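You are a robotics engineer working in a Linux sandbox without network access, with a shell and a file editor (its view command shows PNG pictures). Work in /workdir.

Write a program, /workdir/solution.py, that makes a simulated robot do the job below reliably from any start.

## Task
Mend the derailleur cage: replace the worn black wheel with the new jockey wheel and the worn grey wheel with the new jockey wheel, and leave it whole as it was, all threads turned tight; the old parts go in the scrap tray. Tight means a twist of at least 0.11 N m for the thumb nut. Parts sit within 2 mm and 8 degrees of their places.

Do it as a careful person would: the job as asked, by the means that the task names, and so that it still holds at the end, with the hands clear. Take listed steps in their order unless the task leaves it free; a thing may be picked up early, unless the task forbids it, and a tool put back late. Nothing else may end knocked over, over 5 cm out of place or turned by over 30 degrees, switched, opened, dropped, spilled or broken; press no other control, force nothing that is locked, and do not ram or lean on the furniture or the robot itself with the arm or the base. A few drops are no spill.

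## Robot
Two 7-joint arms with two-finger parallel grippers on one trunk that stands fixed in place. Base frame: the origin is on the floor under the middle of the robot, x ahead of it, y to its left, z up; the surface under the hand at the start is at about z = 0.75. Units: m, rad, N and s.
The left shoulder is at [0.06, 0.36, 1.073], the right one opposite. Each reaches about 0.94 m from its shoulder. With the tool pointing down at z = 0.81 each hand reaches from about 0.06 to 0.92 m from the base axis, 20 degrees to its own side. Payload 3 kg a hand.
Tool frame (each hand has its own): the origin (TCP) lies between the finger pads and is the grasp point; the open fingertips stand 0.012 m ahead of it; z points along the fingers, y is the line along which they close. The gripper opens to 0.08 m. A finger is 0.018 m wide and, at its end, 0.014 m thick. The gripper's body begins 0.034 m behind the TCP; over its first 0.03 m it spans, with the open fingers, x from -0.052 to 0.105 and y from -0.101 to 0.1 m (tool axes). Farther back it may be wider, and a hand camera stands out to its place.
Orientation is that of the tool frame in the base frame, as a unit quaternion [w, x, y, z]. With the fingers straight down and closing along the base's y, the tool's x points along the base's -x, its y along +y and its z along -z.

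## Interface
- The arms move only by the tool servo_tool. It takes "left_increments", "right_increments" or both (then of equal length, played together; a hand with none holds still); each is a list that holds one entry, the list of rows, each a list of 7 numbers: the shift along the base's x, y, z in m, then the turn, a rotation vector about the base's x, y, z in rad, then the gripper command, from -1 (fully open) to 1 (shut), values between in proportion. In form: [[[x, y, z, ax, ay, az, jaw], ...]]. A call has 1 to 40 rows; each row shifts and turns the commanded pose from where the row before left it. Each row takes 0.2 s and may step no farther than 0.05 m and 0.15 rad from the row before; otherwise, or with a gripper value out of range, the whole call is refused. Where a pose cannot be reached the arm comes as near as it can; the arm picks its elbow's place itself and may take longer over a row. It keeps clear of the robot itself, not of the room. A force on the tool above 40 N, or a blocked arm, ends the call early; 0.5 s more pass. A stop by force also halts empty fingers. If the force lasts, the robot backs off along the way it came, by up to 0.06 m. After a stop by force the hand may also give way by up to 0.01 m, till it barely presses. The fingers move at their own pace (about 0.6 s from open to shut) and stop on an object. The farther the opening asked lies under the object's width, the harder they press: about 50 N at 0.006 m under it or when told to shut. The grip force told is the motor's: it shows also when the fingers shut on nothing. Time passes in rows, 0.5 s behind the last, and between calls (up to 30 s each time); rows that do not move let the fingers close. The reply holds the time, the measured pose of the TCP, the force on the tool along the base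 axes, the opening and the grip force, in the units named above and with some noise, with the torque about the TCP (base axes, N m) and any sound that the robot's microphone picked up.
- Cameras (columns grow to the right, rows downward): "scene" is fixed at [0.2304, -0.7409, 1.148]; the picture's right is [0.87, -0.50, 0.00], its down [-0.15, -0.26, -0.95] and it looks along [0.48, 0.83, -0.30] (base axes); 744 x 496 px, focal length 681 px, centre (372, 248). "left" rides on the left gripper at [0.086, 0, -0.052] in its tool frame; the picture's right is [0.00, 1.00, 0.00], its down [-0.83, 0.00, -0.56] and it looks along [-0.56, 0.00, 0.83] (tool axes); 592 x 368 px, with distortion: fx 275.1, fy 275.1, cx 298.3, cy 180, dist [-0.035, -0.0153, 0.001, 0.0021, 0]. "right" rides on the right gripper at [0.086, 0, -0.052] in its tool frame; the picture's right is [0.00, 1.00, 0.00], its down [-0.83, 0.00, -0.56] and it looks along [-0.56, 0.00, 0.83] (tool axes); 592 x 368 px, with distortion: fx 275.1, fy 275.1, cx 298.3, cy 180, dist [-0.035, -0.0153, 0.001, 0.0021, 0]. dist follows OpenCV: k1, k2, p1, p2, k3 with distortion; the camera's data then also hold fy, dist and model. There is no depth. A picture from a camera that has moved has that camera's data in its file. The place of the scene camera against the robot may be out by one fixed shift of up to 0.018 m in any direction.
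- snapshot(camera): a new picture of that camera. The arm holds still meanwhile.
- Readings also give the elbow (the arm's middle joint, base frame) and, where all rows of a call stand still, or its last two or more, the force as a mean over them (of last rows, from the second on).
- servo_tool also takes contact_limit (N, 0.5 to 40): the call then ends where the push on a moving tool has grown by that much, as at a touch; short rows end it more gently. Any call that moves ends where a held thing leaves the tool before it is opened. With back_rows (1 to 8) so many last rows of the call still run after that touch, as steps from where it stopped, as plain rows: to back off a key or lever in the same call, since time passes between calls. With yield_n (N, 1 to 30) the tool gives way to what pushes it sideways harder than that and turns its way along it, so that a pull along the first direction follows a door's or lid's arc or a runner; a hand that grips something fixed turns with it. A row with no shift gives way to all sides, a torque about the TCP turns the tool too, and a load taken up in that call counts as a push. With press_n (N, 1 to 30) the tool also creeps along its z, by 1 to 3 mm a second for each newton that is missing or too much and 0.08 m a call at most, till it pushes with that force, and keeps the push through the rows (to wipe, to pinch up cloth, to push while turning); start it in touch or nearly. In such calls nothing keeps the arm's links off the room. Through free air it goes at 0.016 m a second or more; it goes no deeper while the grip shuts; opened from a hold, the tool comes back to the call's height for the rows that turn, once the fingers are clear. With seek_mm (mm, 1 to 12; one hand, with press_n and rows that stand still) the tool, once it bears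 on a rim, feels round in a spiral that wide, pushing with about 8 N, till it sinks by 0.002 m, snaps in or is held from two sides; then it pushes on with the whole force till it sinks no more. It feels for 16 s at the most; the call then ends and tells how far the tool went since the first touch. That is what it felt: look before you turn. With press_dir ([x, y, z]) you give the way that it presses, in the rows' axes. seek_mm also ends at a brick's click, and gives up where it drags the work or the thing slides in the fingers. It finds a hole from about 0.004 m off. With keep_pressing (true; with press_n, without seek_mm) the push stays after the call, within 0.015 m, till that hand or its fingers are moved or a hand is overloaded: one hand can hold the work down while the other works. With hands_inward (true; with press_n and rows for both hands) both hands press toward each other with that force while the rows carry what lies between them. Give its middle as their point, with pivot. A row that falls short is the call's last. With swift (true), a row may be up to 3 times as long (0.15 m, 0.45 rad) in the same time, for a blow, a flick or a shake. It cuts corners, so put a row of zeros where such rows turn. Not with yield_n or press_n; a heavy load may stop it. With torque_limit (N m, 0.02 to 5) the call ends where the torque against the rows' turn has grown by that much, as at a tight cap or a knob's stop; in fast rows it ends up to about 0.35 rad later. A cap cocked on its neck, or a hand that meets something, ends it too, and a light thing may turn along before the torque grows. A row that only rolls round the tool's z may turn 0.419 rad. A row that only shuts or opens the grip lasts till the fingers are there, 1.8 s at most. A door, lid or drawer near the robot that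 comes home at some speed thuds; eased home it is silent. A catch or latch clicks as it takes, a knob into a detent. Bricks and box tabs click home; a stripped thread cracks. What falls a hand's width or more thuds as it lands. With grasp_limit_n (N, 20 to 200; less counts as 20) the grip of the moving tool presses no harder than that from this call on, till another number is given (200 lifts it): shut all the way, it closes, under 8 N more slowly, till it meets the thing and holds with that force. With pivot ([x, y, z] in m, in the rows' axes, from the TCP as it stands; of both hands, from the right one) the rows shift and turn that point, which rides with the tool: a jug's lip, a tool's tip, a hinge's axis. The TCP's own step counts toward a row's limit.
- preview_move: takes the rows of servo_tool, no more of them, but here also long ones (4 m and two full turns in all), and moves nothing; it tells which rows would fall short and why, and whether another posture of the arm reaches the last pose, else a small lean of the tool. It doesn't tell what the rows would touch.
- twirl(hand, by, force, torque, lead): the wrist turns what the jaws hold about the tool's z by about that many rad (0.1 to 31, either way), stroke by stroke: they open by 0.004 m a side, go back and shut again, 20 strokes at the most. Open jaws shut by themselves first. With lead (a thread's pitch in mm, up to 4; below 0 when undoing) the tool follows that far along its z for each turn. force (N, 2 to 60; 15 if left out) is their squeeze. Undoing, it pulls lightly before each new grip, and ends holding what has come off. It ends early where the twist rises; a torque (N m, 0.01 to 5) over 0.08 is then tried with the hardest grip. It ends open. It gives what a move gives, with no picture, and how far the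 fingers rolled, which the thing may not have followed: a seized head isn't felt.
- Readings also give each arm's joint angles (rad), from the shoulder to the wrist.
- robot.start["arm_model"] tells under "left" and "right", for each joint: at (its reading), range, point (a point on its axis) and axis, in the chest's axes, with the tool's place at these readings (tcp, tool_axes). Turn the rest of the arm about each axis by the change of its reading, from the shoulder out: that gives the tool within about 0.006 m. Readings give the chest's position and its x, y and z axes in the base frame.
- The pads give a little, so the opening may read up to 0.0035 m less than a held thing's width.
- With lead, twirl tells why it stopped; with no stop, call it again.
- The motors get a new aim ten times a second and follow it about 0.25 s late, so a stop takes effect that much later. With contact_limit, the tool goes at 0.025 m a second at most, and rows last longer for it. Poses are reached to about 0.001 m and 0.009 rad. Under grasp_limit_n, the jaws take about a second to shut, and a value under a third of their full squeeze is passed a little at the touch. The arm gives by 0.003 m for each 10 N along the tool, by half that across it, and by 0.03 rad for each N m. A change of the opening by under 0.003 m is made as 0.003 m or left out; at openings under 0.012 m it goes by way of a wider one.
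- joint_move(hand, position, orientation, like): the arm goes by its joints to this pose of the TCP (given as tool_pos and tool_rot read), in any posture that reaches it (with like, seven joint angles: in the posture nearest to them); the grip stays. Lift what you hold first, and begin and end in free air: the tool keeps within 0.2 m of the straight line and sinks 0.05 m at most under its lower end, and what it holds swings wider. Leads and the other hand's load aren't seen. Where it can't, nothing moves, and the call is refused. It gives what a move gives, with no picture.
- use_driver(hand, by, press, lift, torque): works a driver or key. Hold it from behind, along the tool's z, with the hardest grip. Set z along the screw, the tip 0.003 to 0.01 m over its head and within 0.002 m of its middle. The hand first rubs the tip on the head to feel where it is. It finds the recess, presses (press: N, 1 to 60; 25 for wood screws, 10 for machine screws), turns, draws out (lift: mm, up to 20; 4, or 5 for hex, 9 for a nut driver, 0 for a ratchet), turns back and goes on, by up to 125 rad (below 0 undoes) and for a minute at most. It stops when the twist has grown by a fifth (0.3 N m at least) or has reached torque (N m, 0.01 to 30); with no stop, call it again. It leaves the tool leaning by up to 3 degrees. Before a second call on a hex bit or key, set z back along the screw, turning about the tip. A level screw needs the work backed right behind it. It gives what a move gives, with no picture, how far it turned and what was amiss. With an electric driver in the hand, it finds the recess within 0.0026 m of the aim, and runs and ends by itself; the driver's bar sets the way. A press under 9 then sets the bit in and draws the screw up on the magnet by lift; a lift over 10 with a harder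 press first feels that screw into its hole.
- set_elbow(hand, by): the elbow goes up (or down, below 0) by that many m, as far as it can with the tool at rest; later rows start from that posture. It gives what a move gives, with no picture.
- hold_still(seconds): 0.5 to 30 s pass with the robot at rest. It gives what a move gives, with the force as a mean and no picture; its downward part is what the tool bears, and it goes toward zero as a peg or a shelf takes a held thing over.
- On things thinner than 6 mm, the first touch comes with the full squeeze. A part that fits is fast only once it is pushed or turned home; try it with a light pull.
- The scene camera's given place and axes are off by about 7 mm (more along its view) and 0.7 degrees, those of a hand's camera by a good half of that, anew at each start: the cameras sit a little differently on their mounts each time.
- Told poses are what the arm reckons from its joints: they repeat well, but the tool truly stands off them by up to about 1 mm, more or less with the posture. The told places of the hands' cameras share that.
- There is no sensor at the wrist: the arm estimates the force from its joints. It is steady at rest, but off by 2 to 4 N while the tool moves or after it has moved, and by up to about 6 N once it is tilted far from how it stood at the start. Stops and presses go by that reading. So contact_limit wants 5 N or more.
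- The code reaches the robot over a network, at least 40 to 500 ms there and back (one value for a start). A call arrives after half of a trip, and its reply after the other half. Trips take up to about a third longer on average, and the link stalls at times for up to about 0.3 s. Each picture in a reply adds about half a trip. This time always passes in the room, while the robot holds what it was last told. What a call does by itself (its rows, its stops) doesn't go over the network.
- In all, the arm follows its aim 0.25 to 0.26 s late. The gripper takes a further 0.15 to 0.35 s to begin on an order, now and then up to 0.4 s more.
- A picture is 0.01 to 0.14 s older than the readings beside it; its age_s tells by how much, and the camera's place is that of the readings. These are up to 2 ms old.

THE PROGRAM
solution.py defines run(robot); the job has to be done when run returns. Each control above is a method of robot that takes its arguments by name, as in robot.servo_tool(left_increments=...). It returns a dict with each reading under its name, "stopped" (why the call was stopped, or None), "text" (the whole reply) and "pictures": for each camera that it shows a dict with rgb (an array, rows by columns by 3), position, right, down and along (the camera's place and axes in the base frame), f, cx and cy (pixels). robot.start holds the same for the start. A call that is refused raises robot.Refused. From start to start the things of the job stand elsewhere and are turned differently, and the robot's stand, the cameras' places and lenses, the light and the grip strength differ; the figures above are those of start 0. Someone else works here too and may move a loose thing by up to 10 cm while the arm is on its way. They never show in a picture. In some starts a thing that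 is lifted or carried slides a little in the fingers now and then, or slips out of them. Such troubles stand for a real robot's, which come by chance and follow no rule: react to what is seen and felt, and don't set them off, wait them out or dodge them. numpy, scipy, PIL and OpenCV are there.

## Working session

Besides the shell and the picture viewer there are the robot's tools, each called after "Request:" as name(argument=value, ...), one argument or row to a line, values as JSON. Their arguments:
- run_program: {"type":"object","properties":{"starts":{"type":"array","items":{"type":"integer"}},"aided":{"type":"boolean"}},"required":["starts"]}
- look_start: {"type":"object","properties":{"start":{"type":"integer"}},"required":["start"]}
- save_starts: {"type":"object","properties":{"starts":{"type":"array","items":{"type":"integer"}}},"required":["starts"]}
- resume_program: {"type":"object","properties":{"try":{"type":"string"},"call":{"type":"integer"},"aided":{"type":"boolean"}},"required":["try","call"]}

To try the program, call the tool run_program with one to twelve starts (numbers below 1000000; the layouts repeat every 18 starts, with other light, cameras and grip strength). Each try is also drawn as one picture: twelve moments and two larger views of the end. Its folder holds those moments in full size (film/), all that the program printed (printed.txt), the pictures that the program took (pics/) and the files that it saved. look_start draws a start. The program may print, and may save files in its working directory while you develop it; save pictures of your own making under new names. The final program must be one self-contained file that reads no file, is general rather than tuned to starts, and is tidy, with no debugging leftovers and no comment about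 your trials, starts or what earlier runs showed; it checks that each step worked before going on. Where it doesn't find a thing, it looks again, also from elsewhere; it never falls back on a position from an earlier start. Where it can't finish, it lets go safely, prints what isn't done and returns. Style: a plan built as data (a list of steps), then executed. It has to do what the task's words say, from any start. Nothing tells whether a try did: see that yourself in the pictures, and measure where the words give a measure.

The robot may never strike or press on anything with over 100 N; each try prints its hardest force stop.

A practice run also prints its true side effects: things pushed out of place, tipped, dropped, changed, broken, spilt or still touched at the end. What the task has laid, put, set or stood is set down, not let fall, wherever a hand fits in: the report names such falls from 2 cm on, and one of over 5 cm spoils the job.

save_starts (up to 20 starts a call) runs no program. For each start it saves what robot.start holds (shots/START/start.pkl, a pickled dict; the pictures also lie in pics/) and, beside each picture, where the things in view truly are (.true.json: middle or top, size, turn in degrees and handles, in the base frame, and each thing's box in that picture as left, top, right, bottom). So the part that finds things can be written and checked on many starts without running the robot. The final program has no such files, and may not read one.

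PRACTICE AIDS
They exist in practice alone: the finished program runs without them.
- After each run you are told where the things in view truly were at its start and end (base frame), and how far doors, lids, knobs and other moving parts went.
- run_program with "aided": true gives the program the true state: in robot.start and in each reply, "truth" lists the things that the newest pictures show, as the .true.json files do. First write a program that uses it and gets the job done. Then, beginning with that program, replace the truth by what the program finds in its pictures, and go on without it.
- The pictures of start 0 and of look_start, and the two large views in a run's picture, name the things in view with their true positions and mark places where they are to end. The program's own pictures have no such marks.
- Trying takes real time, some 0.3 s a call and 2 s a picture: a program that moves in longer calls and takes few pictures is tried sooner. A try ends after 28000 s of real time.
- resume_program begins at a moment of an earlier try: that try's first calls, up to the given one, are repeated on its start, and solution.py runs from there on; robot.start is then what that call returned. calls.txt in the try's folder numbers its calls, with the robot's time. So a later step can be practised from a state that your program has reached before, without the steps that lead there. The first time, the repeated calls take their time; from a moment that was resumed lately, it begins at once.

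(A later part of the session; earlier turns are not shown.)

```bash
cd /workdir && python3 -c "
import cv2,numpy,scipy,PIL
print(cv2.__version__,numpy.__version__,scipy.__version__,PIL.__version__)
for m in ['matplotlib','sklearn','torch','skimage','numba']:
    try:
        __import__(m);print(m,'ok')
    except Exception as e: print(m,'no')
import json,pickle
for s in range(18):
    d=pickle.load(open(f'shots/{s}/start.pkl','rb'))
    print('==',s,d['left_tool_pos'],d['left_tool_rot'],d['right_tool_pos'],d['right_tool_rot'],d['chest position'], d['pictures']['scene']['position'], d['pictures']['left']['f'],d['pictures']['left'].get('model'),d['pictures']['left']['rgb'].shape, d['pictures']['scene']['rgb'].shape)
    seen=set()
    for c in ['scene','left','right']:
        t=json.load(open(f'shots/{s}/pics/000_{c}.true.json'))
        for th in t['things']:
            k=(th['name'],tuple(th.get('centre',th.get('top'))))
            if k in seen: continue
            seen.add(k)
            print('   ',th['name'],k[1],th.get('size'),th.get('yaw'),th.get('foot_top_z'))
"; which gcc g++ cc
```

```text
4.12.0 2.3.5 1.16.1 12.3.0
matplotlib no
sklearn no
torch no
skimage no
numba no
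== 0 [0.4233, 0.2931, 1.0707] [0.0, 0.001, 1.0, 0.0] [0.6609, -0.1318, 1.0528] [0.0, 0.0, 1.0, 0.0] [0.0001, -0.0002, 1.0731] [ 0.2304 -0.7409  1.148 ] 275.1 radial (368, 592, 3) (496, 744, 3)
    rear derailleur (0.669, 0.159, 0.789) [0.15, 0.12, 0.078] -77.0 [0.75, 0.827]
    new jockey wheel (0.641, 0.465, 0.771) [0.049, 0.049, 0.009] -81.0 [0.767, 0.776]
    new jockey wheel (0.654, 0.374, 0.771) [0.049, 0.049, 0.009] -81.0 [0.767, 0.776]
    cage plate (0.669, 0.159, 0.817) [0.101, 0.027, 0.002] -77.0 [0.815, 0.818]
    thumb nut (0.661, 0.195, 0.823) [0.018, 0.018, 0.01] -77.0 [0.818, 0.828]
    thumb nut (0.677, 0.123, 0.823) [0.018, 0.018, 0.01] -77.0 [0.818, 0.828]
    worn black wheel (0.661, 0.194, 0.81) [0.048, 0.048, 0.009] -77.0 [0.806, 0.815]
    worn grey wheel (0.678, 0.122, 0.81) [0.048, 0.048, 0.009] -77.0 [0.806, 0.815]
    scrap tray (0.536, -0.055, 0.754) [0.142, 0.102] -83.0 None
    derailleur leaflet (0.788, -0.223, 0.883) [0.42, 0.193, 0.265] -86.0 [0.75, 1.015]
    scrap tray (0.536, -0.055, 0.764) [0.15, 0.11, 0.028] -83.0 [0.75, 0.778]
    jockey wheel board (0.563, 0.408, 0.76) [0.2, 0.25, 0.021] -81.0 [0.75, 0.771]
    pliers (0.823, 0.035, 0.755) [0.03, 0.19, 0.011] -83.0 [0.749, 0.761]
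    pliers handle (0.831, 0.039, 0.755) None None None
    box spanner (0.825, 0.132, 0.767) [0.209, 0.024, 0.064] -66.0 [0.745, 0.79]
== 1 [0.449, 0.3056, 1.0543] [0.0, 0.0, 1.0, 0.0] [0.5832, -0.1619, 1.0181] [0.0, 0.0, 1.0, 0.0] [0.0001, -0.0002, 1.0729] [0.0797 0.6286 1.1732] 275.1 radial (368, 592, 3) (496, 744, 3)
    rear derailleur (0.748, 0.1, 0.789) [0.15, 0.12, 0.078] -76.0 [0.75, 0.827]
    new jockey wheel (0.753, 0.389, 0.771) [0.049, 0.049, 0.009] -92.0 [0.767, 0.776]
    new jockey wheel (0.75, 0.297, 0.771) [0.049, 0.049, 0.009] -92.0 [0.767, 0.776]
    cage plate (0.748, 0.1, 0.817) [0.101, 0.027, 0.002] -76.0 [0.815, 0.818]
    thumb nut (0.739, 0.136, 0.823) [0.018, 0.018, 0.01] -76.0 [0.818, 0.828]
    thumb nut (0.757, 0.064, 0.823) [0.018, 0.018, 0.01] -76.0 [0.818, 0.828]
    worn black wheel (0.739, 0.135, 0.81) [0.048, 0.048, 0.009] -76.0 [0.806, 0.815]
    worn grey wheel (0.757, 0.063, 0.81) [0.048, 0.048, 0.009] -76.0 [0.806, 0.815]
    scrap tray (0.649, -0.089, 0.754) [0.142, 0.102] -87.0 None
    scrap tray (0.649, -0.089, 0.764) [0.15, 0.11, 0.028] -87.0 [0.75, 0.778]
    derailleur leaflet (0.857, -0.311, 0.883) [0.42, 0.193, 0.265] -87.0 [0.75, 1.015]
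    jockey wheel board (0.667, 0.347, 0.76) [0.2, 0.25, 0.021] -92.0 [0.75, 0.771]
== 2 [0.4779, 0.1989, 1.1017] [-0.001, 0.001, 1.0, 0.0] [0.575, -0.1741, 0.9942] [-0.001, 0.0, 1.0, 0.0] [0.0001, 0.0, 1.0729] [0.4434 0.7926 1.1994] 275.1 radial (368, 592, 3) (496, 744, 3)
    rear derailleur (0.676, 0.017, 0.789) [0.15, 0.12, 0.078] -142.0 [0.75, 0.827]
    new jockey wheel (0.912, 0.196, 0.771) [0.049, 0.049, 0.009] -130.0 [0.767, 0.776]
    new jockey wheel (0.852, 0.126, 0.771) [0.049, 0.049, 0.009] -130.0 [0.767, 0.776]
    cage plate (0.676, 0.017, 0.817) [0.101, 0.027, 0.002] -142.0 [0.815, 0.818]
    thumb nut (0.705, 0.04, 0.823) [0.018, 0.018, 0.01] -142.0 [0.818, 0.828]
    thumb nut (0.647, -0.006, 0.823) [0.018, 0.018, 0.01] -142.0 [0.818, 0.828]
    worn black wheel (0.705, 0.04, 0.81) [0.048, 0.048, 0.009] -142.0 [0.806, 0.815]
    worn grey wheel (0.647, -0.006, 0.81) [0.048, 0.048, 0.009] -142.0 [0.806, 0.815]
    scrap tray (0.547, -0.127, 0.754) [0.142, 0.102] -120.0 None
    scrap tray (0.547, -0.127, 0.764) [0.15, 0.11, 0.028] -120.0 [0.75, 0.778]
    derailleur leaflet (0.628, -0.408, 0.883) [0.42, 0.193, 0.265] -118.0 [0.75, 1.015]
    pliers handle (0.839, -0.228, 0.755) None None None
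    pliers (0.83, -0.227, 0.755) [0.03, 0.19, 0.011] -120.0 [0.749, 0.761]
    box spanner (0.89, -0.15, 0.767) [0.209, 0.024, 0.064] -102.0 [0.745, 0.79]
== 3 [0.5564, 0.3235, 1.0959] [0.001, 0.0, 1.0, 0.0] [0.6356, -0.1585, 1.096] [0.0, 0.001, 1.0, 0.0] [0.0001, -0.0001, 1.0731] [ 0.2813 -0.2137  1.7763] 275.1 radial (368, 592, 3) (496, 744, 3)
    rear derailleur (0.657, 0.102, 0.789) [0.15, 0.12, 0.078] -163.0 [0.75, 0.827]
    new jockey wheel (0.715, 0.352, 0.771) [0.049, 0.049, 0.009] -93.0 [0.767, 0.776]
    new jockey wheel (0.711, 0.259, 0.771) [0.049, 0.049, 0.009] -93.0 [0.767, 0.776]
    cage plate (0.657, 0.102, 0.817) [0.101, 0.027, 0.002] -163.0 [0.815, 0.818]
    thumb nut (0.692, 0.112, 0.823) [0.018, 0.018, 0.01] -163.0 [0.818, 0.828]
    thumb nut (0.621, 0.091, 0.823) [0.018, 0.018, 0.01] -163.0 [0.818, 0.828]
    worn black wheel (0.692, 0.112, 0.81) [0.048, 0.048, 0.009] -163.0 [0.806, 0.815]
    worn grey wheel (0.621, 0.091, 0.81) [0.048, 0.048, 0.009] -163.0 [0.806, 0.815]
    scrap tray (0.61, -0.139, 0.754) [0.142, 0.102] -86.0 None
    scrap tray (0.61, -0.139, 0.764) [0.15, 0.11, 0.028] -86.0 [0.75, 0.778]
    jockey wheel board (0.628, 0.31, 0.76) [0.2, 0.25, 0.021] -93.0 [0.75, 0.771]
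    derailleur leaflet (0.842, -0.34, 0.883) [0.42, 0.193, 0.265] -90.0 [0.75, 1.015]
    pliers handle (0.908, -0.058, 0.755) None None None
    pliers (0.901, -0.062, 0.755) [0.03, 0.19, 0.011] -86.0 [0.749, 0.761]
== 4 [0.4744, 0.4883, 1.0975] [-0.001, 0.001, 1.0, -0.001] [0.4094, -0.0333, 1.068] [0.0, 0.001, 1.0, 0.0] [0.0, -0.0, 1.073] [-0.1419  0.8983  1.6118] 275.1 radial (368, 592, 3) (496, 744, 3)
    rear derailleur (0.572, 0.203, 0.789) [0.15, 0.12, 0.078] -113.0 [0.75, 0.827]
    new jockey wheel (0.616, 0.495, 0.771) [0.049, 0.049, 0.009] -78.0 [0.767, 0.776]
    new jockey wheel (0.634, 0.404, 0.771) [0.049, 0.049, 0.009] -78.0 [0.767, 0.776]
    cage plate (0.572, 0.203, 0.817) [0.101, 0.027, 0.002] -113.0 [0.815, 0.818]
    thumb nut (0.586, 0.237, 0.823) [0.018, 0.018, 0.01] -113.0 [0.818, 0.828]
    thumb nut (0.557, 0.169, 0.823) [0.018, 0.018, 0.01] -113.0 [0.818, 0.828]
    worn black wheel (0.586, 0.237, 0.81) [0.048, 0.048, 0.009] -113.0 [0.806, 0.815]
    worn grey wheel (0.557, 0.168, 0.81) [0.048, 0.048, 0.009] -113.0 [0.806, 0.815]
    scrap tray (0.541, -0.036, 0.754) [0.142, 0.102] -82.0 None
    scrap tray (0.541, -0.036, 0.764) [0.15, 0.11, 0.028] -82.0 [0.75, 0.778]
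    jockey wheel board (0.542, 0.433, 0.76) [0.2, 0.25, 0.021] -78.0 [0.75, 0.771]
    derailleur leaflet (0.752, -0.199, 0.883) [0.42, 0.193, 0.265] -83.0 [0.75, 1.015]
== 5 [0.5049, 0.4337, 1.0963] [0.0, 0.001, 1.0, 0.0] [0.636, -0.129, 1.0341] [-0.001, 0.0, 1.0, 0.0] [-0.0001, 0.0, 1.0729] [ 0.0881 -1.0697  1.2122] 275.1 radial (368, 592, 3) (496, 744, 3)
    rear derailleur (0.731, 0.151, 0.789) [0.15, 0.12, 0.078] -55.0 [0.75, 0.827]
    new jockey wheel (0.753, 0.477, 0.771) [0.049, 0.049, 0.009] -83.0 [0.767, 0.776]
    new jockey wheel (0.764, 0.385, 0.771) [0.049, 0.049, 0.009] -83.0 [0.767, 0.776]
    cage plate (0.731, 0.151, 0.817) [0.101, 0.027, 0.002] -55.0 [0.815, 0.818]
    thumb nut (0.71, 0.182, 0.823) [0.018, 0.018, 0.01] -55.0 [0.818, 0.828]
    thumb nut (0.752, 0.121, 0.823) [0.018, 0.018, 0.01] -55.0 [0.818, 0.828]
    worn black wheel (0.71, 0.181, 0.81) [0.048, 0.048, 0.009] -55.0 [0.806, 0.815]
    worn grey wheel (0.753, 0.121, 0.81) [0.048, 0.048, 0.009] -55.0 [0.806, 0.815]
    scrap tray (0.673, -0.063, 0.754) [0.142, 0.102] -84.0 None
    scrap tray (0.673, -0.063, 0.764) [0.15, 0.11, 0.028] -84.0 [0.75, 0.778]
    derailleur leaflet (0.918, -0.243, 0.883) [0.42, 0.193, 0.265] -81.0 [0.75, 1.015]
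    jockey wheel board (0.674, 0.421, 0.76) [0.2, 0.25, 0.021] -83.0 [0.75, 0.771]
== 6 [0.4237, 0.506, 1.0299] [0.001, 0.003, 1.0, 0.002] [0.4838, 0.0384, 0.9985] [0.0, 0.0, 1.0, 0.0] [-0.0, -0.0001, 1.0729] [ 0.5704 -0.5616  1.4576] 275.1 radial (368, 592, 3) (496, 744, 3)
    rear derailleur (0.565, 0.333, 0.789) [0.15, 0.12, 0.078] -16.0 [0.75, 0.827]
    new jockey wheel (0.499, 0.622, 0.771) [0.049, 0.049, 0.009] -68.0 [0.767, 0.776]
    new jockey wheel (0.534, 0.536, 0.771) [0.049, 0.049, 0.009] -68.0 [0.767, 0.776]
    cage plate (0.565, 0.333, 0.817) [0.101, 0.027, 0.002] -16.0 [0.815, 0.818]
    thumb nut (0.53, 0.344, 0.823) [0.018, 0.018, 0.01] -16.0 [0.818, 0.828]
    thumb nut (0.601, 0.323, 0.823) [0.018, 0.018, 0.01] -16.0 [0.818, 0.828]
    worn black wheel (0.53, 0.344, 0.81) [0.048, 0.048, 0.009] -16.0 [0.806, 0.815]
    worn grey wheel (0.601, 0.323, 0.81) [0.048, 0.048, 0.009] -16.0 [0.806, 0.815]
    scrap tray (0.625, 0.124, 0.754) [0.142, 0.102] -57.0 None
    jockey wheel board (0.437, 0.548, 0.76) [0.2, 0.25, 0.021] -68.0 [0.75, 0.771]
    scrap tray (0.625, 0.124, 0.764) [0.15, 0.11, 0.028] -57.0 [0.75, 0.778]
    box spanner (0.8, 0.42, 0.767) [0.209, 0.024, 0.064] -39.0 [0.745, 0.79]
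== 7 [0.6351, 0.1922, 1.0903] [0.0, 0.0, 1.0, 0.0] [0.4977, -0.2863, 1.0857] [0.0, 0.0, 1.0, 0.0] [0.0, 0.0001, 1.0729] [-0.0368 -0.7769  1.4511] 275.1 radial (368, 592, 3) (496, 744, 3)
    rear derailleur (0.547, -0.112, 0.789) [0.15, 0.12, 0.078] -85.0 [0.75, 0.827]
    new jockey wheel (0.744, 0.2, 0.771) [0.049, 0.049, 0.009] -99.0 [0.767, 0.776]
    new jockey wheel (0.73, 0.109, 0.771) [0.049, 0.049, 0.009] -99.0 [0.767, 0.776]
    cage plate (0.547, -0.112, 0.817) [0.101, 0.027, 0.002] -85.0 [0.815, 0.818]
    thumb nut (0.544, -0.075, 0.823) [0.018, 0.018, 0.01] -85.0 [0.818, 0.828]
    thumb nut (0.551, -0.149, 0.823) [0.018, 0.018, 0.01] -85.0 [0.818, 0.828]
    worn black wheel (0.544, -0.076, 0.81) [0.048, 0.048, 0.009] -85.0 [0.806, 0.815]
    worn grey wheel (0.551, -0.149, 0.81) [0.048, 0.048, 0.009] -85.0 [0.806, 0.815]
    scrap tray (0.703, -0.141, 0.754) [0.142, 0.102] 79.0 None
    jockey wheel board (0.653, 0.168, 0.76) [0.2, 0.25, 0.021] -99.0 [0.75, 0.771]
    derailleur leaflet (0.649, -0.562, 0.883) [0.42, 0.193, 0.265] -95.0 [0.75, 1.015]
    scrap tray (0.703, -0.141, 0.764) [0.15, 0.11, 0.028] 79.0 [0.75, 0.778]
    derailleur cage (1.002, 0.335, 0.876) None None None
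== 8 [0.5117, 0.2462, 1.1008] [0.0, 0.0, 1.0, 0.0] [0.6385, -0.2507, 1.0484] [0.0, 0.0, 1.0, 0.0] [-0.0, -0.0, 1.0729] [0.0894 0.6344 1.2411] 275.1 radial (368, 592, 3) (496, 744, 3)
    rear derailleur (0.658, 0.035, 0.789) [0.15, 0.12, 0.078] -95.0 [0.75, 0.827]
    new jockey wheel (0.691, 0.333, 0.771) [0.049, 0.049, 0.009] -88.0 [0.767, 0.776]
    new jockey wheel (0.694, 0.241, 0.771) [0.049, 0.049, 0.009] -88.0 [0.767, 0.776]
    cage plate (0.658, 0.035, 0.817) [0.101, 0.027, 0.002] -95.0 [0.815, 0.818]
    thumb nut (0.661, 0.072, 0.823) [0.018, 0.018, 0.01] -95.0 [0.818, 0.828]
    thumb nut (0.655, -0.002, 0.823) [0.018, 0.018, 0.01] -95.0 [0.818, 0.828]
    worn black wheel (0.661, 0.072, 0.81) [0.048, 0.048, 0.009] -95.0 [0.806, 0.815]
    worn grey wheel (0.655, -0.002, 0.81) [0.048, 0.048, 0.009] -95.0 [0.806, 0.815]
    scrap tray (0.519, -0.155, 0.754) [0.142, 0.102] -95.0 None
    derailleur leaflet (0.709, -0.385, 0.883) [0.42, 0.193, 0.265] -94.0 [0.75, 1.015]
    scrap tray (0.519, -0.155, 0.764) [0.15, 0.11, 0.028] -95.0 [0.75, 0.778]
    jockey wheel board (0.607, 0.285, 0.76) [0.2, 0.25, 0.021] -88.0 [0.75, 0.771]
    pliers (0.819, -0.123, 0.755) [0.03, 0.19, 0.011] -95.0 [0.749, 0.761]
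    pliers handle (0.827, -0.12, 0.755) None None None
    box spanner (0.839, -0.028, 0.767) [0.209, 0.024, 0.064] -77.0 [0.745, 0.79]
    broken spoke (0.957, -0.14, 0.751) [0.004, 0.093, 0.002] -95.0 [0.75, 0.752]
== 9 [0.4824, 0.0534, 1.0334] [0.0, 0.0, 1.0, 0.0] [0.3934, -0.3363, 1.0268] [0.0, 0.0, 1.0, 0.0] [-0.0001, -0.0002, 1.0729] [-0.0697 -1.3016  1.3163] 275.1 radial (368, 592, 3) (496, 744, 3)
    rear derailleur (0.659, -0.179, 0.789) [0.15, 0.12, 0.078] -133.0 [0.75, 0.827]
    new jockey wheel (0.808, 0.129, 0.771) [0.049, 0.049, 0.009] -102.0 [0.767, 0.776]
    new jockey wheel (0.788, 0.038, 0.771) [0.049, 0.049, 0.009] -102.0 [0.767, 0.776]
    cage plate (0.659, -0.179, 0.817) [0.101, 0.027, 0.002] -133.0 [0.815, 0.818]
    thumb nut (0.684, -0.152, 0.823) [0.018, 0.018, 0.01] -133.0 [0.818, 0.828]
    thumb nut (0.634, -0.206, 0.823) [0.018, 0.018, 0.01] -133.0 [0.818, 0.828]
    worn black wheel (0.684, -0.152, 0.81) [0.048, 0.048, 0.009] -133.0 [0.806, 0.815]
    worn grey wheel (0.633, -0.206, 0.81) [0.048, 0.048, 0.009] -133.0 [0.806, 0.815]
    scrap tray (0.519, -0.355, 0.754) [0.142, 0.102] -105.0 None
    scrap tray (0.519, -0.355, 0.764) [0.15, 0.11, 0.028] -105.0 [0.75, 0.778]
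    jockey wheel board (0.715, 0.102, 0.76) [0.2, 0.25, 0.021] -102.0 [0.75, 0.771]
    derailleur leaflet (0.653, -0.597, 0.883) [0.42, 0.193, 0.265] -100.0 [0.75, 1.015]
== 10 [0.516, 0.3247, 1.0129] [0.0, 0.0, 1.0, 0.0] [0.576, -0.1745, 1.038] [0.0, 0.0, 1.0, 0.0] [0.0003, 0.0001, 1.0728] [ 0.1973 -0.7084  1.3938] 275.1 radial (368, 592, 3) (496, 744, 3)
    rear derailleur (0.625, 0.093, 0.789) [0.15, 0.12, 0.078] -96.0 [0.75, 0.827]
    new jockey wheel (0.651, 0.426, 0.771) [0.049, 0.049, 0.009] -87.0 [0.767, 0.776]
    new jockey wheel (0.657, 0.333, 0.771) [0.049, 0.049, 0.009] -87.0 [0.767, 0.776]
    cage plate (0.625, 0.093, 0.817) [0.101, 0.027, 0.002] -96.0 [0.815, 0.818]
    thumb nut (0.629, 0.13, 0.823) [0.018, 0.018, 0.01] -96.0 [0.818, 0.828]
    thumb nut (0.621, 0.056, 0.823) [0.018, 0.018, 0.01] -96.0 [0.818, 0.828]
    worn black wheel (0.629, 0.129, 0.81) [0.048, 0.048, 0.009] -96.0 [0.806, 0.815]
    worn grey wheel (0.621, 0.056, 0.81) [0.048, 0.048, 0.009] -96.0 [0.806, 0.815]
    scrap tray (0.605, -0.097, 0.754) [0.142, 0.102] -80.0 None
    jockey wheel board (0.569, 0.375, 0.76) [0.2, 0.25, 0.021] -87.0 [0.75, 0.771]
    scrap tray (0.605, -0.097, 0.764) [0.15, 0.11, 0.028] -80.0 [0.75, 0.778]
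    derailleur leaflet (0.851, -0.275, 0.883) [0.42, 0.193, 0.265] -85.0 [0.75, 1.015]
== 11 [0.6253, 0.3108, 1.0563] [0.0, 0.001, 1.0, 0.0] [0.5737, -0.2207, 1.0436] [0.001, -0.001, 1.0, 0.001] [0.0, -0.0002, 1.0729] [ 0.1689 -0.7646  1.5029] 275.1 radial (368, 592, 3) (496, 744, 3)
    rear derailleur (0.632, 0.016, 0.789) [0.15, 0.12, 0.078] -22.0 [0.75, 0.827]
    new jockey wheel (0.727, 0.289, 0.771) [0.049, 0.049, 0.009] -83.0 [0.767, 0.776]
    new jockey wheel (0.737, 0.197, 0.771) [0.049, 0.049, 0.009] -83.0 [0.767, 0.776]
    cage plate (0.632, 0.016, 0.817) [0.101, 0.027, 0.002] -22.0 [0.815, 0.818]
    thumb nut (0.598, 0.03, 0.823) [0.018, 0.018, 0.01] -22.0 [0.818, 0.828]
    thumb nut (0.666, 0.002, 0.823) [0.018, 0.018, 0.01] -22.0 [0.818, 0.828]
    worn black wheel (0.598, 0.03, 0.81) [0.048, 0.048, 0.009] -22.0 [0.806, 0.815]
    worn grey wheel (0.667, 0.002, 0.81) [0.048, 0.048, 0.009] -22.0 [0.806, 0.815]
    scrap tray (0.55, -0.238, 0.754) [0.142, 0.102] -92.0 None
    scrap tray (0.55, -0.238, 0.764) [0.15, 0.11, 0.028] -92.0 [0.75, 0.778]
    jockey wheel board (0.648, 0.234, 0.76) [0.2, 0.25, 0.021] -83.0 [0.75, 0.771]
    derailleur leaflet (0.762, -0.447, 0.883) [0.42, 0.193, 0.265] -85.0 [0.75, 1.015]
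    derailleur cage (0.934, 0.479, 0.876) None None None
    pliers handle (0.855, -0.188, 0.755) None None None
    pliers (0.847, -0.192, 0.755) [0.03, 0.19, 0.011] -92.0 [0.749, 0.761]
    box spanner (0.863, -0.096, 0.767) [0.209, 0.024, 0.064] -74.0 [0.745, 0.79]
== 12 [0.5057, 0.2955, 1.0037] [0.001, 0.0, 1.0, 0.0] [0.6273, -0.1952, 1.0466] [0.0, 0.001, 1.0, 0.0] [0.0002, 0.0, 1.0728] [-0.013  -1.0552  1.3687] 275.1 radial (368, 592, 3) (496, 744, 3)
    rear derailleur (0.671, 0.072, 0.789) [0.15, 0.12, 0.078] -137.0 [0.75, 0.827]
    new jockey wheel (0.705, 0.427, 0.771) [0.049, 0.049, 0.009] -79.0 [0.767, 0.776]
    new jockey wheel (0.722, 0.336, 0.771) [0.049, 0.049, 0.009] -79.0 [0.767, 0.776]
    cage plate (0.671, 0.072, 0.817) [0.101, 0.027, 0.002] -137.0 [0.815, 0.818]
    thumb nut (0.699, 0.097, 0.823) [0.018, 0.018, 0.01] -137.0 [0.818, 0.828]
    thumb nut (0.644, 0.047, 0.823) [0.018, 0.018, 0.01] -137.0 [0.818, 0.828]
    worn black wheel (0.698, 0.097, 0.81) [0.048, 0.048, 0.009] -137.0 [0.806, 0.815]
    worn grey wheel (0.644, 0.046, 0.81) [0.048, 0.048, 0.009] -137.0 [0.806, 0.815]
    scrap tray (0.573, -0.117, 0.754) [0.142, 0.102] -90.0 None
    jockey wheel board (0.63, 0.366, 0.76) [0.2, 0.25, 0.021] -79.0 [0.75, 0.771]
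    derailleur leaflet (0.795, -0.32, 0.883) [0.42, 0.193, 0.265] -84.0 [0.75, 1.015]
    scrap tray (0.573, -0.117, 0.764) [0.15, 0.11, 0.028] -90.0 [0.75, 0.778]
    pliers handle (0.877, -0.058, 0.755) None None None
    pliers (0.869, -0.062, 0.755) [0.03, 0.19, 0.011] -90.0 [0.749, 0.761]
    box spanner (0.882, 0.034, 0.767) [0.209, 0.024, 0.064] -72.0 [0.745, 0.79]
== 13 [0.6261, 0.2657, 1.0878] [0.0, -0.001, 1.0, 0.0] [0.4841, -0.1945, 1.0058] [0.0, 0.0, 1.0, 0.0] [0.0, -0.0001, 1.0732] [ 0.3396 -0.9789  1.2048] 275.1 radial (368, 592, 3) (496, 744, 3)
    rear derailleur (0.547, 0.02, 0.789) [0.15, 0.12, 0.078] -114.0 [0.75, 0.827]
    new jockey wheel (0.659, 0.301, 0.771) [0.049, 0.049, 0.009] -103.0 [0.767, 0.776]
    new jockey wheel (0.638, 0.211, 0.771) [0.049, 0.049, 0.009] -103.0 [0.767, 0.776]
    cage plate (0.547, 0.02, 0.817) [0.101, 0.027, 0.002] -114.0 [0.815, 0.818]
    thumb nut (0.562, 0.054, 0.823) [0.018, 0.018, 0.01] -114.0 [0.818, 0.828]
    thumb nut (0.532, -0.014, 0.823) [0.018, 0.018, 0.01] -114.0 [0.818, 0.828]
    worn black wheel (0.562, 0.053, 0.81) [0.048, 0.048, 0.009] -114.0 [0.806, 0.815]
    worn grey wheel (0.532, -0.014, 0.81) [0.048, 0.048, 0.009] -114.0 [0.806, 0.815]
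    scrap tray (0.528, -0.177, 0.754) [0.142, 0.102] -88.0 None
    scrap tray (0.528, -0.177, 0.764) [0.15, 0.11, 0.028] -88.0 [0.75, 0.778]
    jockey wheel board (0.566, 0.277, 0.76) [0.2, 0.25, 0.021] -103.0 [0.75, 0.771]
    derailleur leaflet (0.744, -0.403, 0.883) [0.42, 0.193, 0.265] -88.0 [0.75, 1.015]
    derailleur cage (0.858, 0.566, 0.876) None None None
    pliers handle (0.829, -0.105, 0.755) None None None
    pliers (0.821, -0.109, 0.755) [0.03, 0.19, 0.011] -88.0 [0.749, 0.761]
== 14 [0.4988, 0.4048, 1.0292] [0.0, 0.0, 1.0, 0.0] [0.5853, -0.0442, 1.0546] [0.0, 0.0, 1.0, 0.0] [-0.0001, -0.0, 1.073] [ 0.3428 -0.706   1.4102] 275.1 radial (368, 592, 3) (496, 744, 3)
    rear derailleur (0.664, 0.168, 0.789) [0.15, 0.12, 0.078] -149.0 [0.75, 0.827]
    new jockey wheel (0.608, 0.47, 0.771) [0.049, 0.049, 0.009] -81.0 [0.767, 0.776]
    new jockey wheel (0.623, 0.379, 0.771) [0.049, 0.049, 0.009] -81.0 [0.767, 0.776]
    cage plate (0.665, 0.168, 0.817) [0.101, 0.027, 0.002] -149.0 [0.815, 0.818]
    thumb nut (0.696, 0.187, 0.823) [0.018, 0.018, 0.01] -149.0 [0.818, 0.828]
    thumb nut (0.633, 0.149, 0.823) [0.018, 0.018, 0.01] -149.0 [0.818, 0.828]
    worn black wheel (0.696, 0.187, 0.81) [0.048, 0.048, 0.009] -149.0 [0.806, 0.815]
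    worn grey wheel (0.632, 0.148, 0.81) [0.048, 0.048, 0.009] -149.0 [0.806, 0.815]
    scrap tray (0.585, -0.086, 0.754) [0.142, 0.102] -77.0 None
    jockey wheel board (0.532, 0.411, 0.76) [0.2, 0.25, 0.021] -81.0 [0.75, 0.771]
    scrap tray (0.585, -0.086, 0.764) [0.15, 0.11, 0.028] -77.0 [0.75, 0.778]
    derailleur leaflet (0.827, -0.228, 0.883) [0.42, 0.193, 0.265] -74.0 [0.75, 1.015]
    pliers handle (0.868, 0.039, 0.755) None None None
    pliers (0.861, 0.033, 0.755) [0.03, 0.19, 0.011] -77.0 [0.749, 0.761]
    box spanner (0.852, 0.13, 0.767) [0.209, 0.024, 0.064] -60.0 [0.745, 0.79]
    derailleur cage (0.777, 0.704, 0.876) None None None
== 15 [0.5143, 0.3575, 1.0611] [-0.001, 0.0, 1.0, 0.001] [0.5475, -0.1064, 1.0212] [-0.001, -0.002, 1.0, 0.0] [-0.0, -0.0, 1.0729] [ 0.0666 -0.8271  1.6586] 275.1 radial (368, 592, 3) (496, 744, 3)
    rear derailleur (0.66, 0.181, 0.789) [0.15, 0.12, 0.078] -137.0 [0.75, 0.827]
    new jockey wheel (0.641, 0.447, 0.771) [0.049, 0.049, 0.009] -85.0 [0.767, 0.776]
    new jockey wheel (0.649, 0.355, 0.771) [0.049, 0.049, 0.009] -85.0 [0.767, 0.776]
    cage plate (0.661, 0.181, 0.817) [0.101, 0.027, 0.002] -137.0 [0.815, 0.818]
    thumb nut (0.688, 0.206, 0.823) [0.018, 0.018, 0.01] -137.0 [0.818, 0.828]
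    thumb nut (0.633, 0.156, 0.823) [0.018, 0.018, 0.01] -137.0 [0.818, 0.828]
    worn black wheel (0.687, 0.206, 0.81) [0.048, 0.048, 0.009] -137.0 [0.806, 0.815]
    worn grey wheel (0.633, 0.155, 0.81) [0.048, 0.048, 0.009] -137.0 [0.806, 0.815]
    scrap tray (0.601, -0.03, 0.754) [0.142, 0.102] -78.0 None
    scrap tray (0.601, -0.03, 0.764) [0.15, 0.11, 0.028] -78.0 [0.75, 0.778]
    jockey wheel board (0.56, 0.394, 0.76) [0.2, 0.25, 0.021] -85.0 [0.75, 0.771]
    derailleur leaflet (0.873, -0.196, 0.883) [0.42, 0.193, 0.265] -77.0 [0.75, 1.015]
== 16 [0.6141, 0.2425, 1.024] [0.0, 0.0, 1.0, 0.0] [0.6195, -0.2996, 1.0258] [0.0, 0.0, 1.0, 0.0] [0.0, -0.0, 1.0732] [ 0.2129 -0.7897  1.4323] 275.1 radial (368, 592, 3) (496, 744, 3)
    rear derailleur (0.651, -0.008, 0.789) [0.15, 0.12, 0.078] -113.0 [0.75, 0.827]
    new jockey wheel (0.784, 0.315, 0.771) [0.049, 0.049, 0.009] -83.0 [0.767, 0.776]
    new jockey wheel (0.794, 0.223, 0.771) [0.049, 0.049, 0.009] -83.0 [0.767, 0.776]
    cage plate (0.651, -0.008, 0.817) [0.101, 0.027, 0.002] -113.0 [0.815, 0.818]
    thumb nut (0.666, 0.025, 0.823) [0.018, 0.018, 0.01] -113.0 [0.818, 0.828]
    thumb nut (0.636, -0.042, 0.823) [0.018, 0.018, 0.01] -113.0 [0.818, 0.828]
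    worn black wheel (0.665, 0.025, 0.81) [0.048, 0.048, 0.009] -113.0 [0.806, 0.815]
    worn grey wheel (0.636, -0.043, 0.81) [0.048, 0.048, 0.009] -113.0 [0.806, 0.815]
    scrap tray (0.638, -0.224, 0.754) [0.142, 0.102] -90.0 None
    scrap tray (0.638, -0.224, 0.764) [0.15, 0.11, 0.028] -90.0 [0.75, 0.778]
    jockey wheel board (0.705, 0.259, 0.76) [0.2, 0.25, 0.021] -83.0 [0.75, 0.771]
    derailleur leaflet (0.861, -0.422, 0.883) [0.42, 0.193, 0.265] -92.0 [0.75, 1.015]
    pliers handle (0.941, -0.164, 0.755) None None None
    pliers (0.933, -0.168, 0.755) [0.03, 0.19, 0.011] -90.0 [0.749, 0.761]
== 17 [0.5542, 0.2705, 1.0401] [0.0, 0.001, 1.0, 0.0] [0.5065, -0.2417, 1.0562] [0.0, -0.001, 1.0, 0.0] [-0.0, -0.0001, 1.0729] [-0.0552 -0.7495  1.3739] 275.1 radial (368, 592, 3) (496, 744, 3)
    rear derailleur (0.576, -0.003, 0.789) [0.15, 0.12, 0.078] -79.0 [0.75, 0.827]
    new jockey wheel (0.697, 0.289, 0.771) [0.049, 0.049, 0.009] -94.0 [0.767, 0.776]
    new jockey wheel (0.69, 0.197, 0.771) [0.049, 0.049, 0.009] -94.0 [0.767, 0.776]
    cage plate (0.576, -0.003, 0.817) [0.101, 0.027, 0.002] -79.0 [0.815, 0.818]
    thumb nut (0.569, 0.033, 0.823) [0.018, 0.018, 0.01] -79.0 [0.818, 0.828]
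    thumb nut (0.583, -0.039, 0.823) [0.018, 0.018, 0.01] -79.0 [0.818, 0.828]
    worn black wheel (0.569, 0.033, 0.81) [0.048, 0.048, 0.009] -79.0 [0.806, 0.815]
    worn grey wheel (0.583, -0.04, 0.81) [0.048, 0.048, 0.009] -79.0 [0.806, 0.815]
    scrap tray (0.496, -0.249, 0.754) [0.142, 0.102] -94.0 None
    jockey wheel board (0.609, 0.25, 0.76) [0.2, 0.25, 0.021] -94.0 [0.75, 0.771]
    scrap tray (0.496, -0.249, 0.764) [0.15, 0.11, 0.028] -94.0 [0.75, 0.778]
    derailleur leaflet (0.698, -0.464, 0.883) [0.42, 0.193, 0.265] -90.0 [0.75, 1.015]
    pliers handle (0.803, -0.211, 0.755) None None None
    pliers (0.795, -0.215, 0.755) [0.03, 0.19, 0.011] -94.0 [0.749, 0.761]
    derailleur cage (0.909, 0.452, 0.876) None None None
    box spanner (0.815, -0.119, 0.767) [0.209, 0.024, 0.064] -76.0 [0.745, 0.79]which: no gcc in (/usr/local/sbin:/usr/local/bin:/usr/sbin:/usr/bin:/sbin:/bin)
which: no g++ in (/usr/local/sbin:/usr/local/bin:/usr/sbin:/usr/bin:/sbin:/bin)
which: no cc in (/usr/local/sbin:/usr/local/bin:/usr/sbin:/usr/bin:/sbin:/bin)
```

```bash
cd /workdir && mkdir -p tmp && python3 -c "
import cv2,numpy as np
im=cv2.imread('shots/0/pics/000_scene.png')
cv2.imwrite('tmp/a.png',cv2.resize(im[120:496,100:744],None,fx=2.4,fy=2.4,interpolation=cv2.INTER_CUBIC))
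"
```

```text
(no output)
```

View /workdir/tmp/a.png

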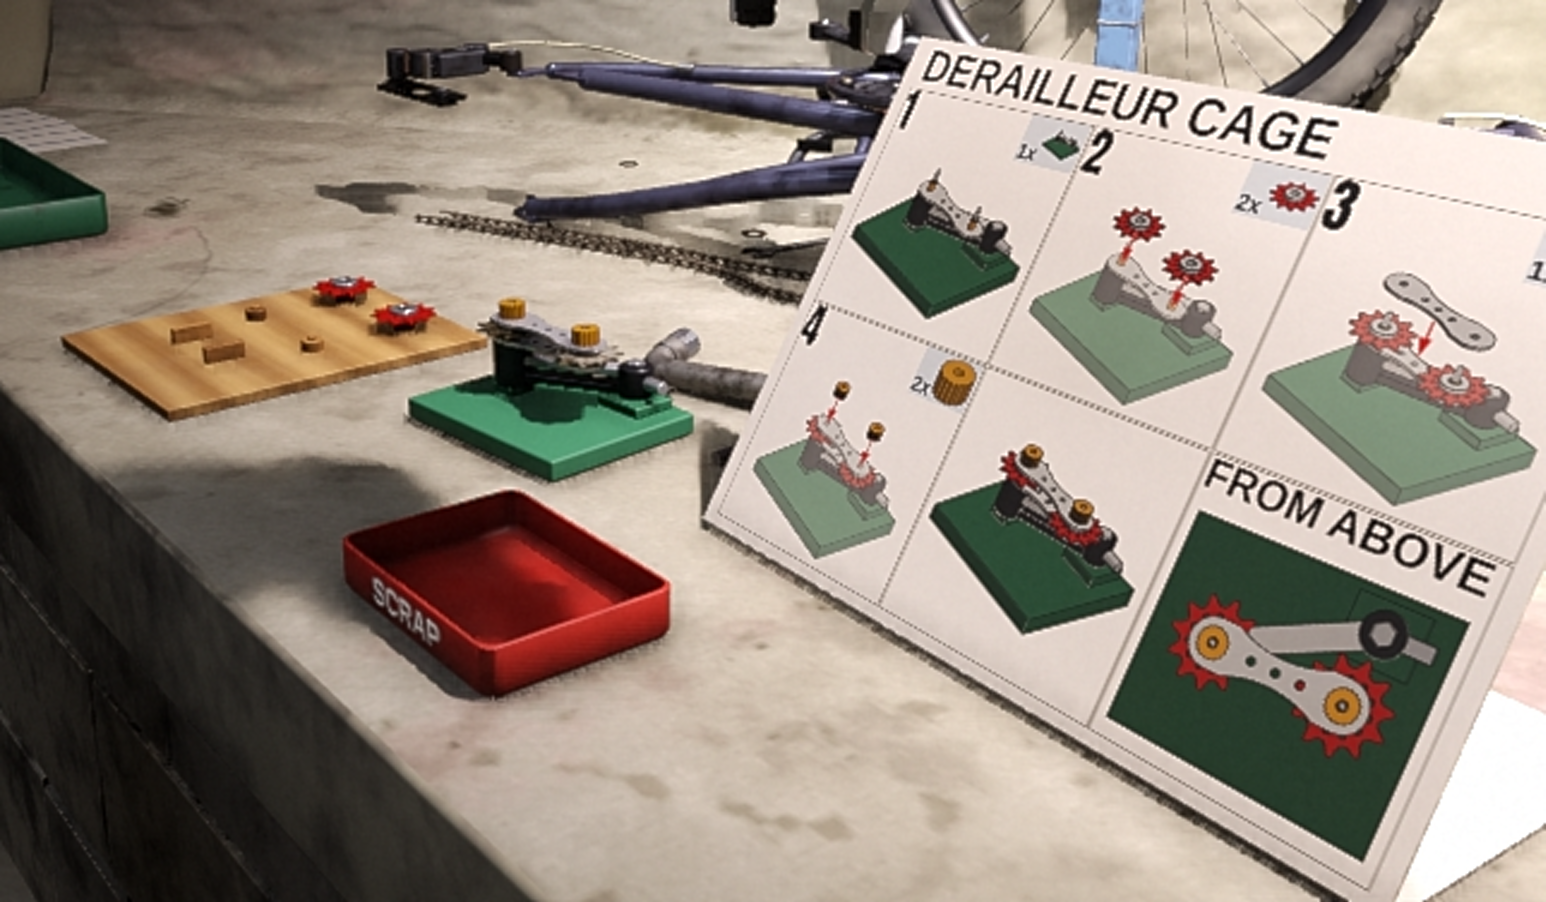

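```bash
cd /workdir && python3 -c "
import cv2,numpy as np
for k in range(3):
    rows=[]
    for r in range(3):
        rows.append(np.hstack([cv2.imread(f'shots/{k*6+r*2+c}/pics/000_scene.png') for c in range(2)]))
    cv2.imwrite(f'tmp/sc{k}.png',np.vstack(rows))
for cam in ['left','right']:
  for k in range(2):
    rows=[]
    for r in range(3):
        rows.append(np.hstack([cv2.imread(f'shots/{k*9+r*3+c}/pics/000_{cam}.png') for c in range(3)]))
    cv2.imwrite(f'tmp/{cam}{k}.png',np.vstack(rows))
"
```

```text
(no output)
```

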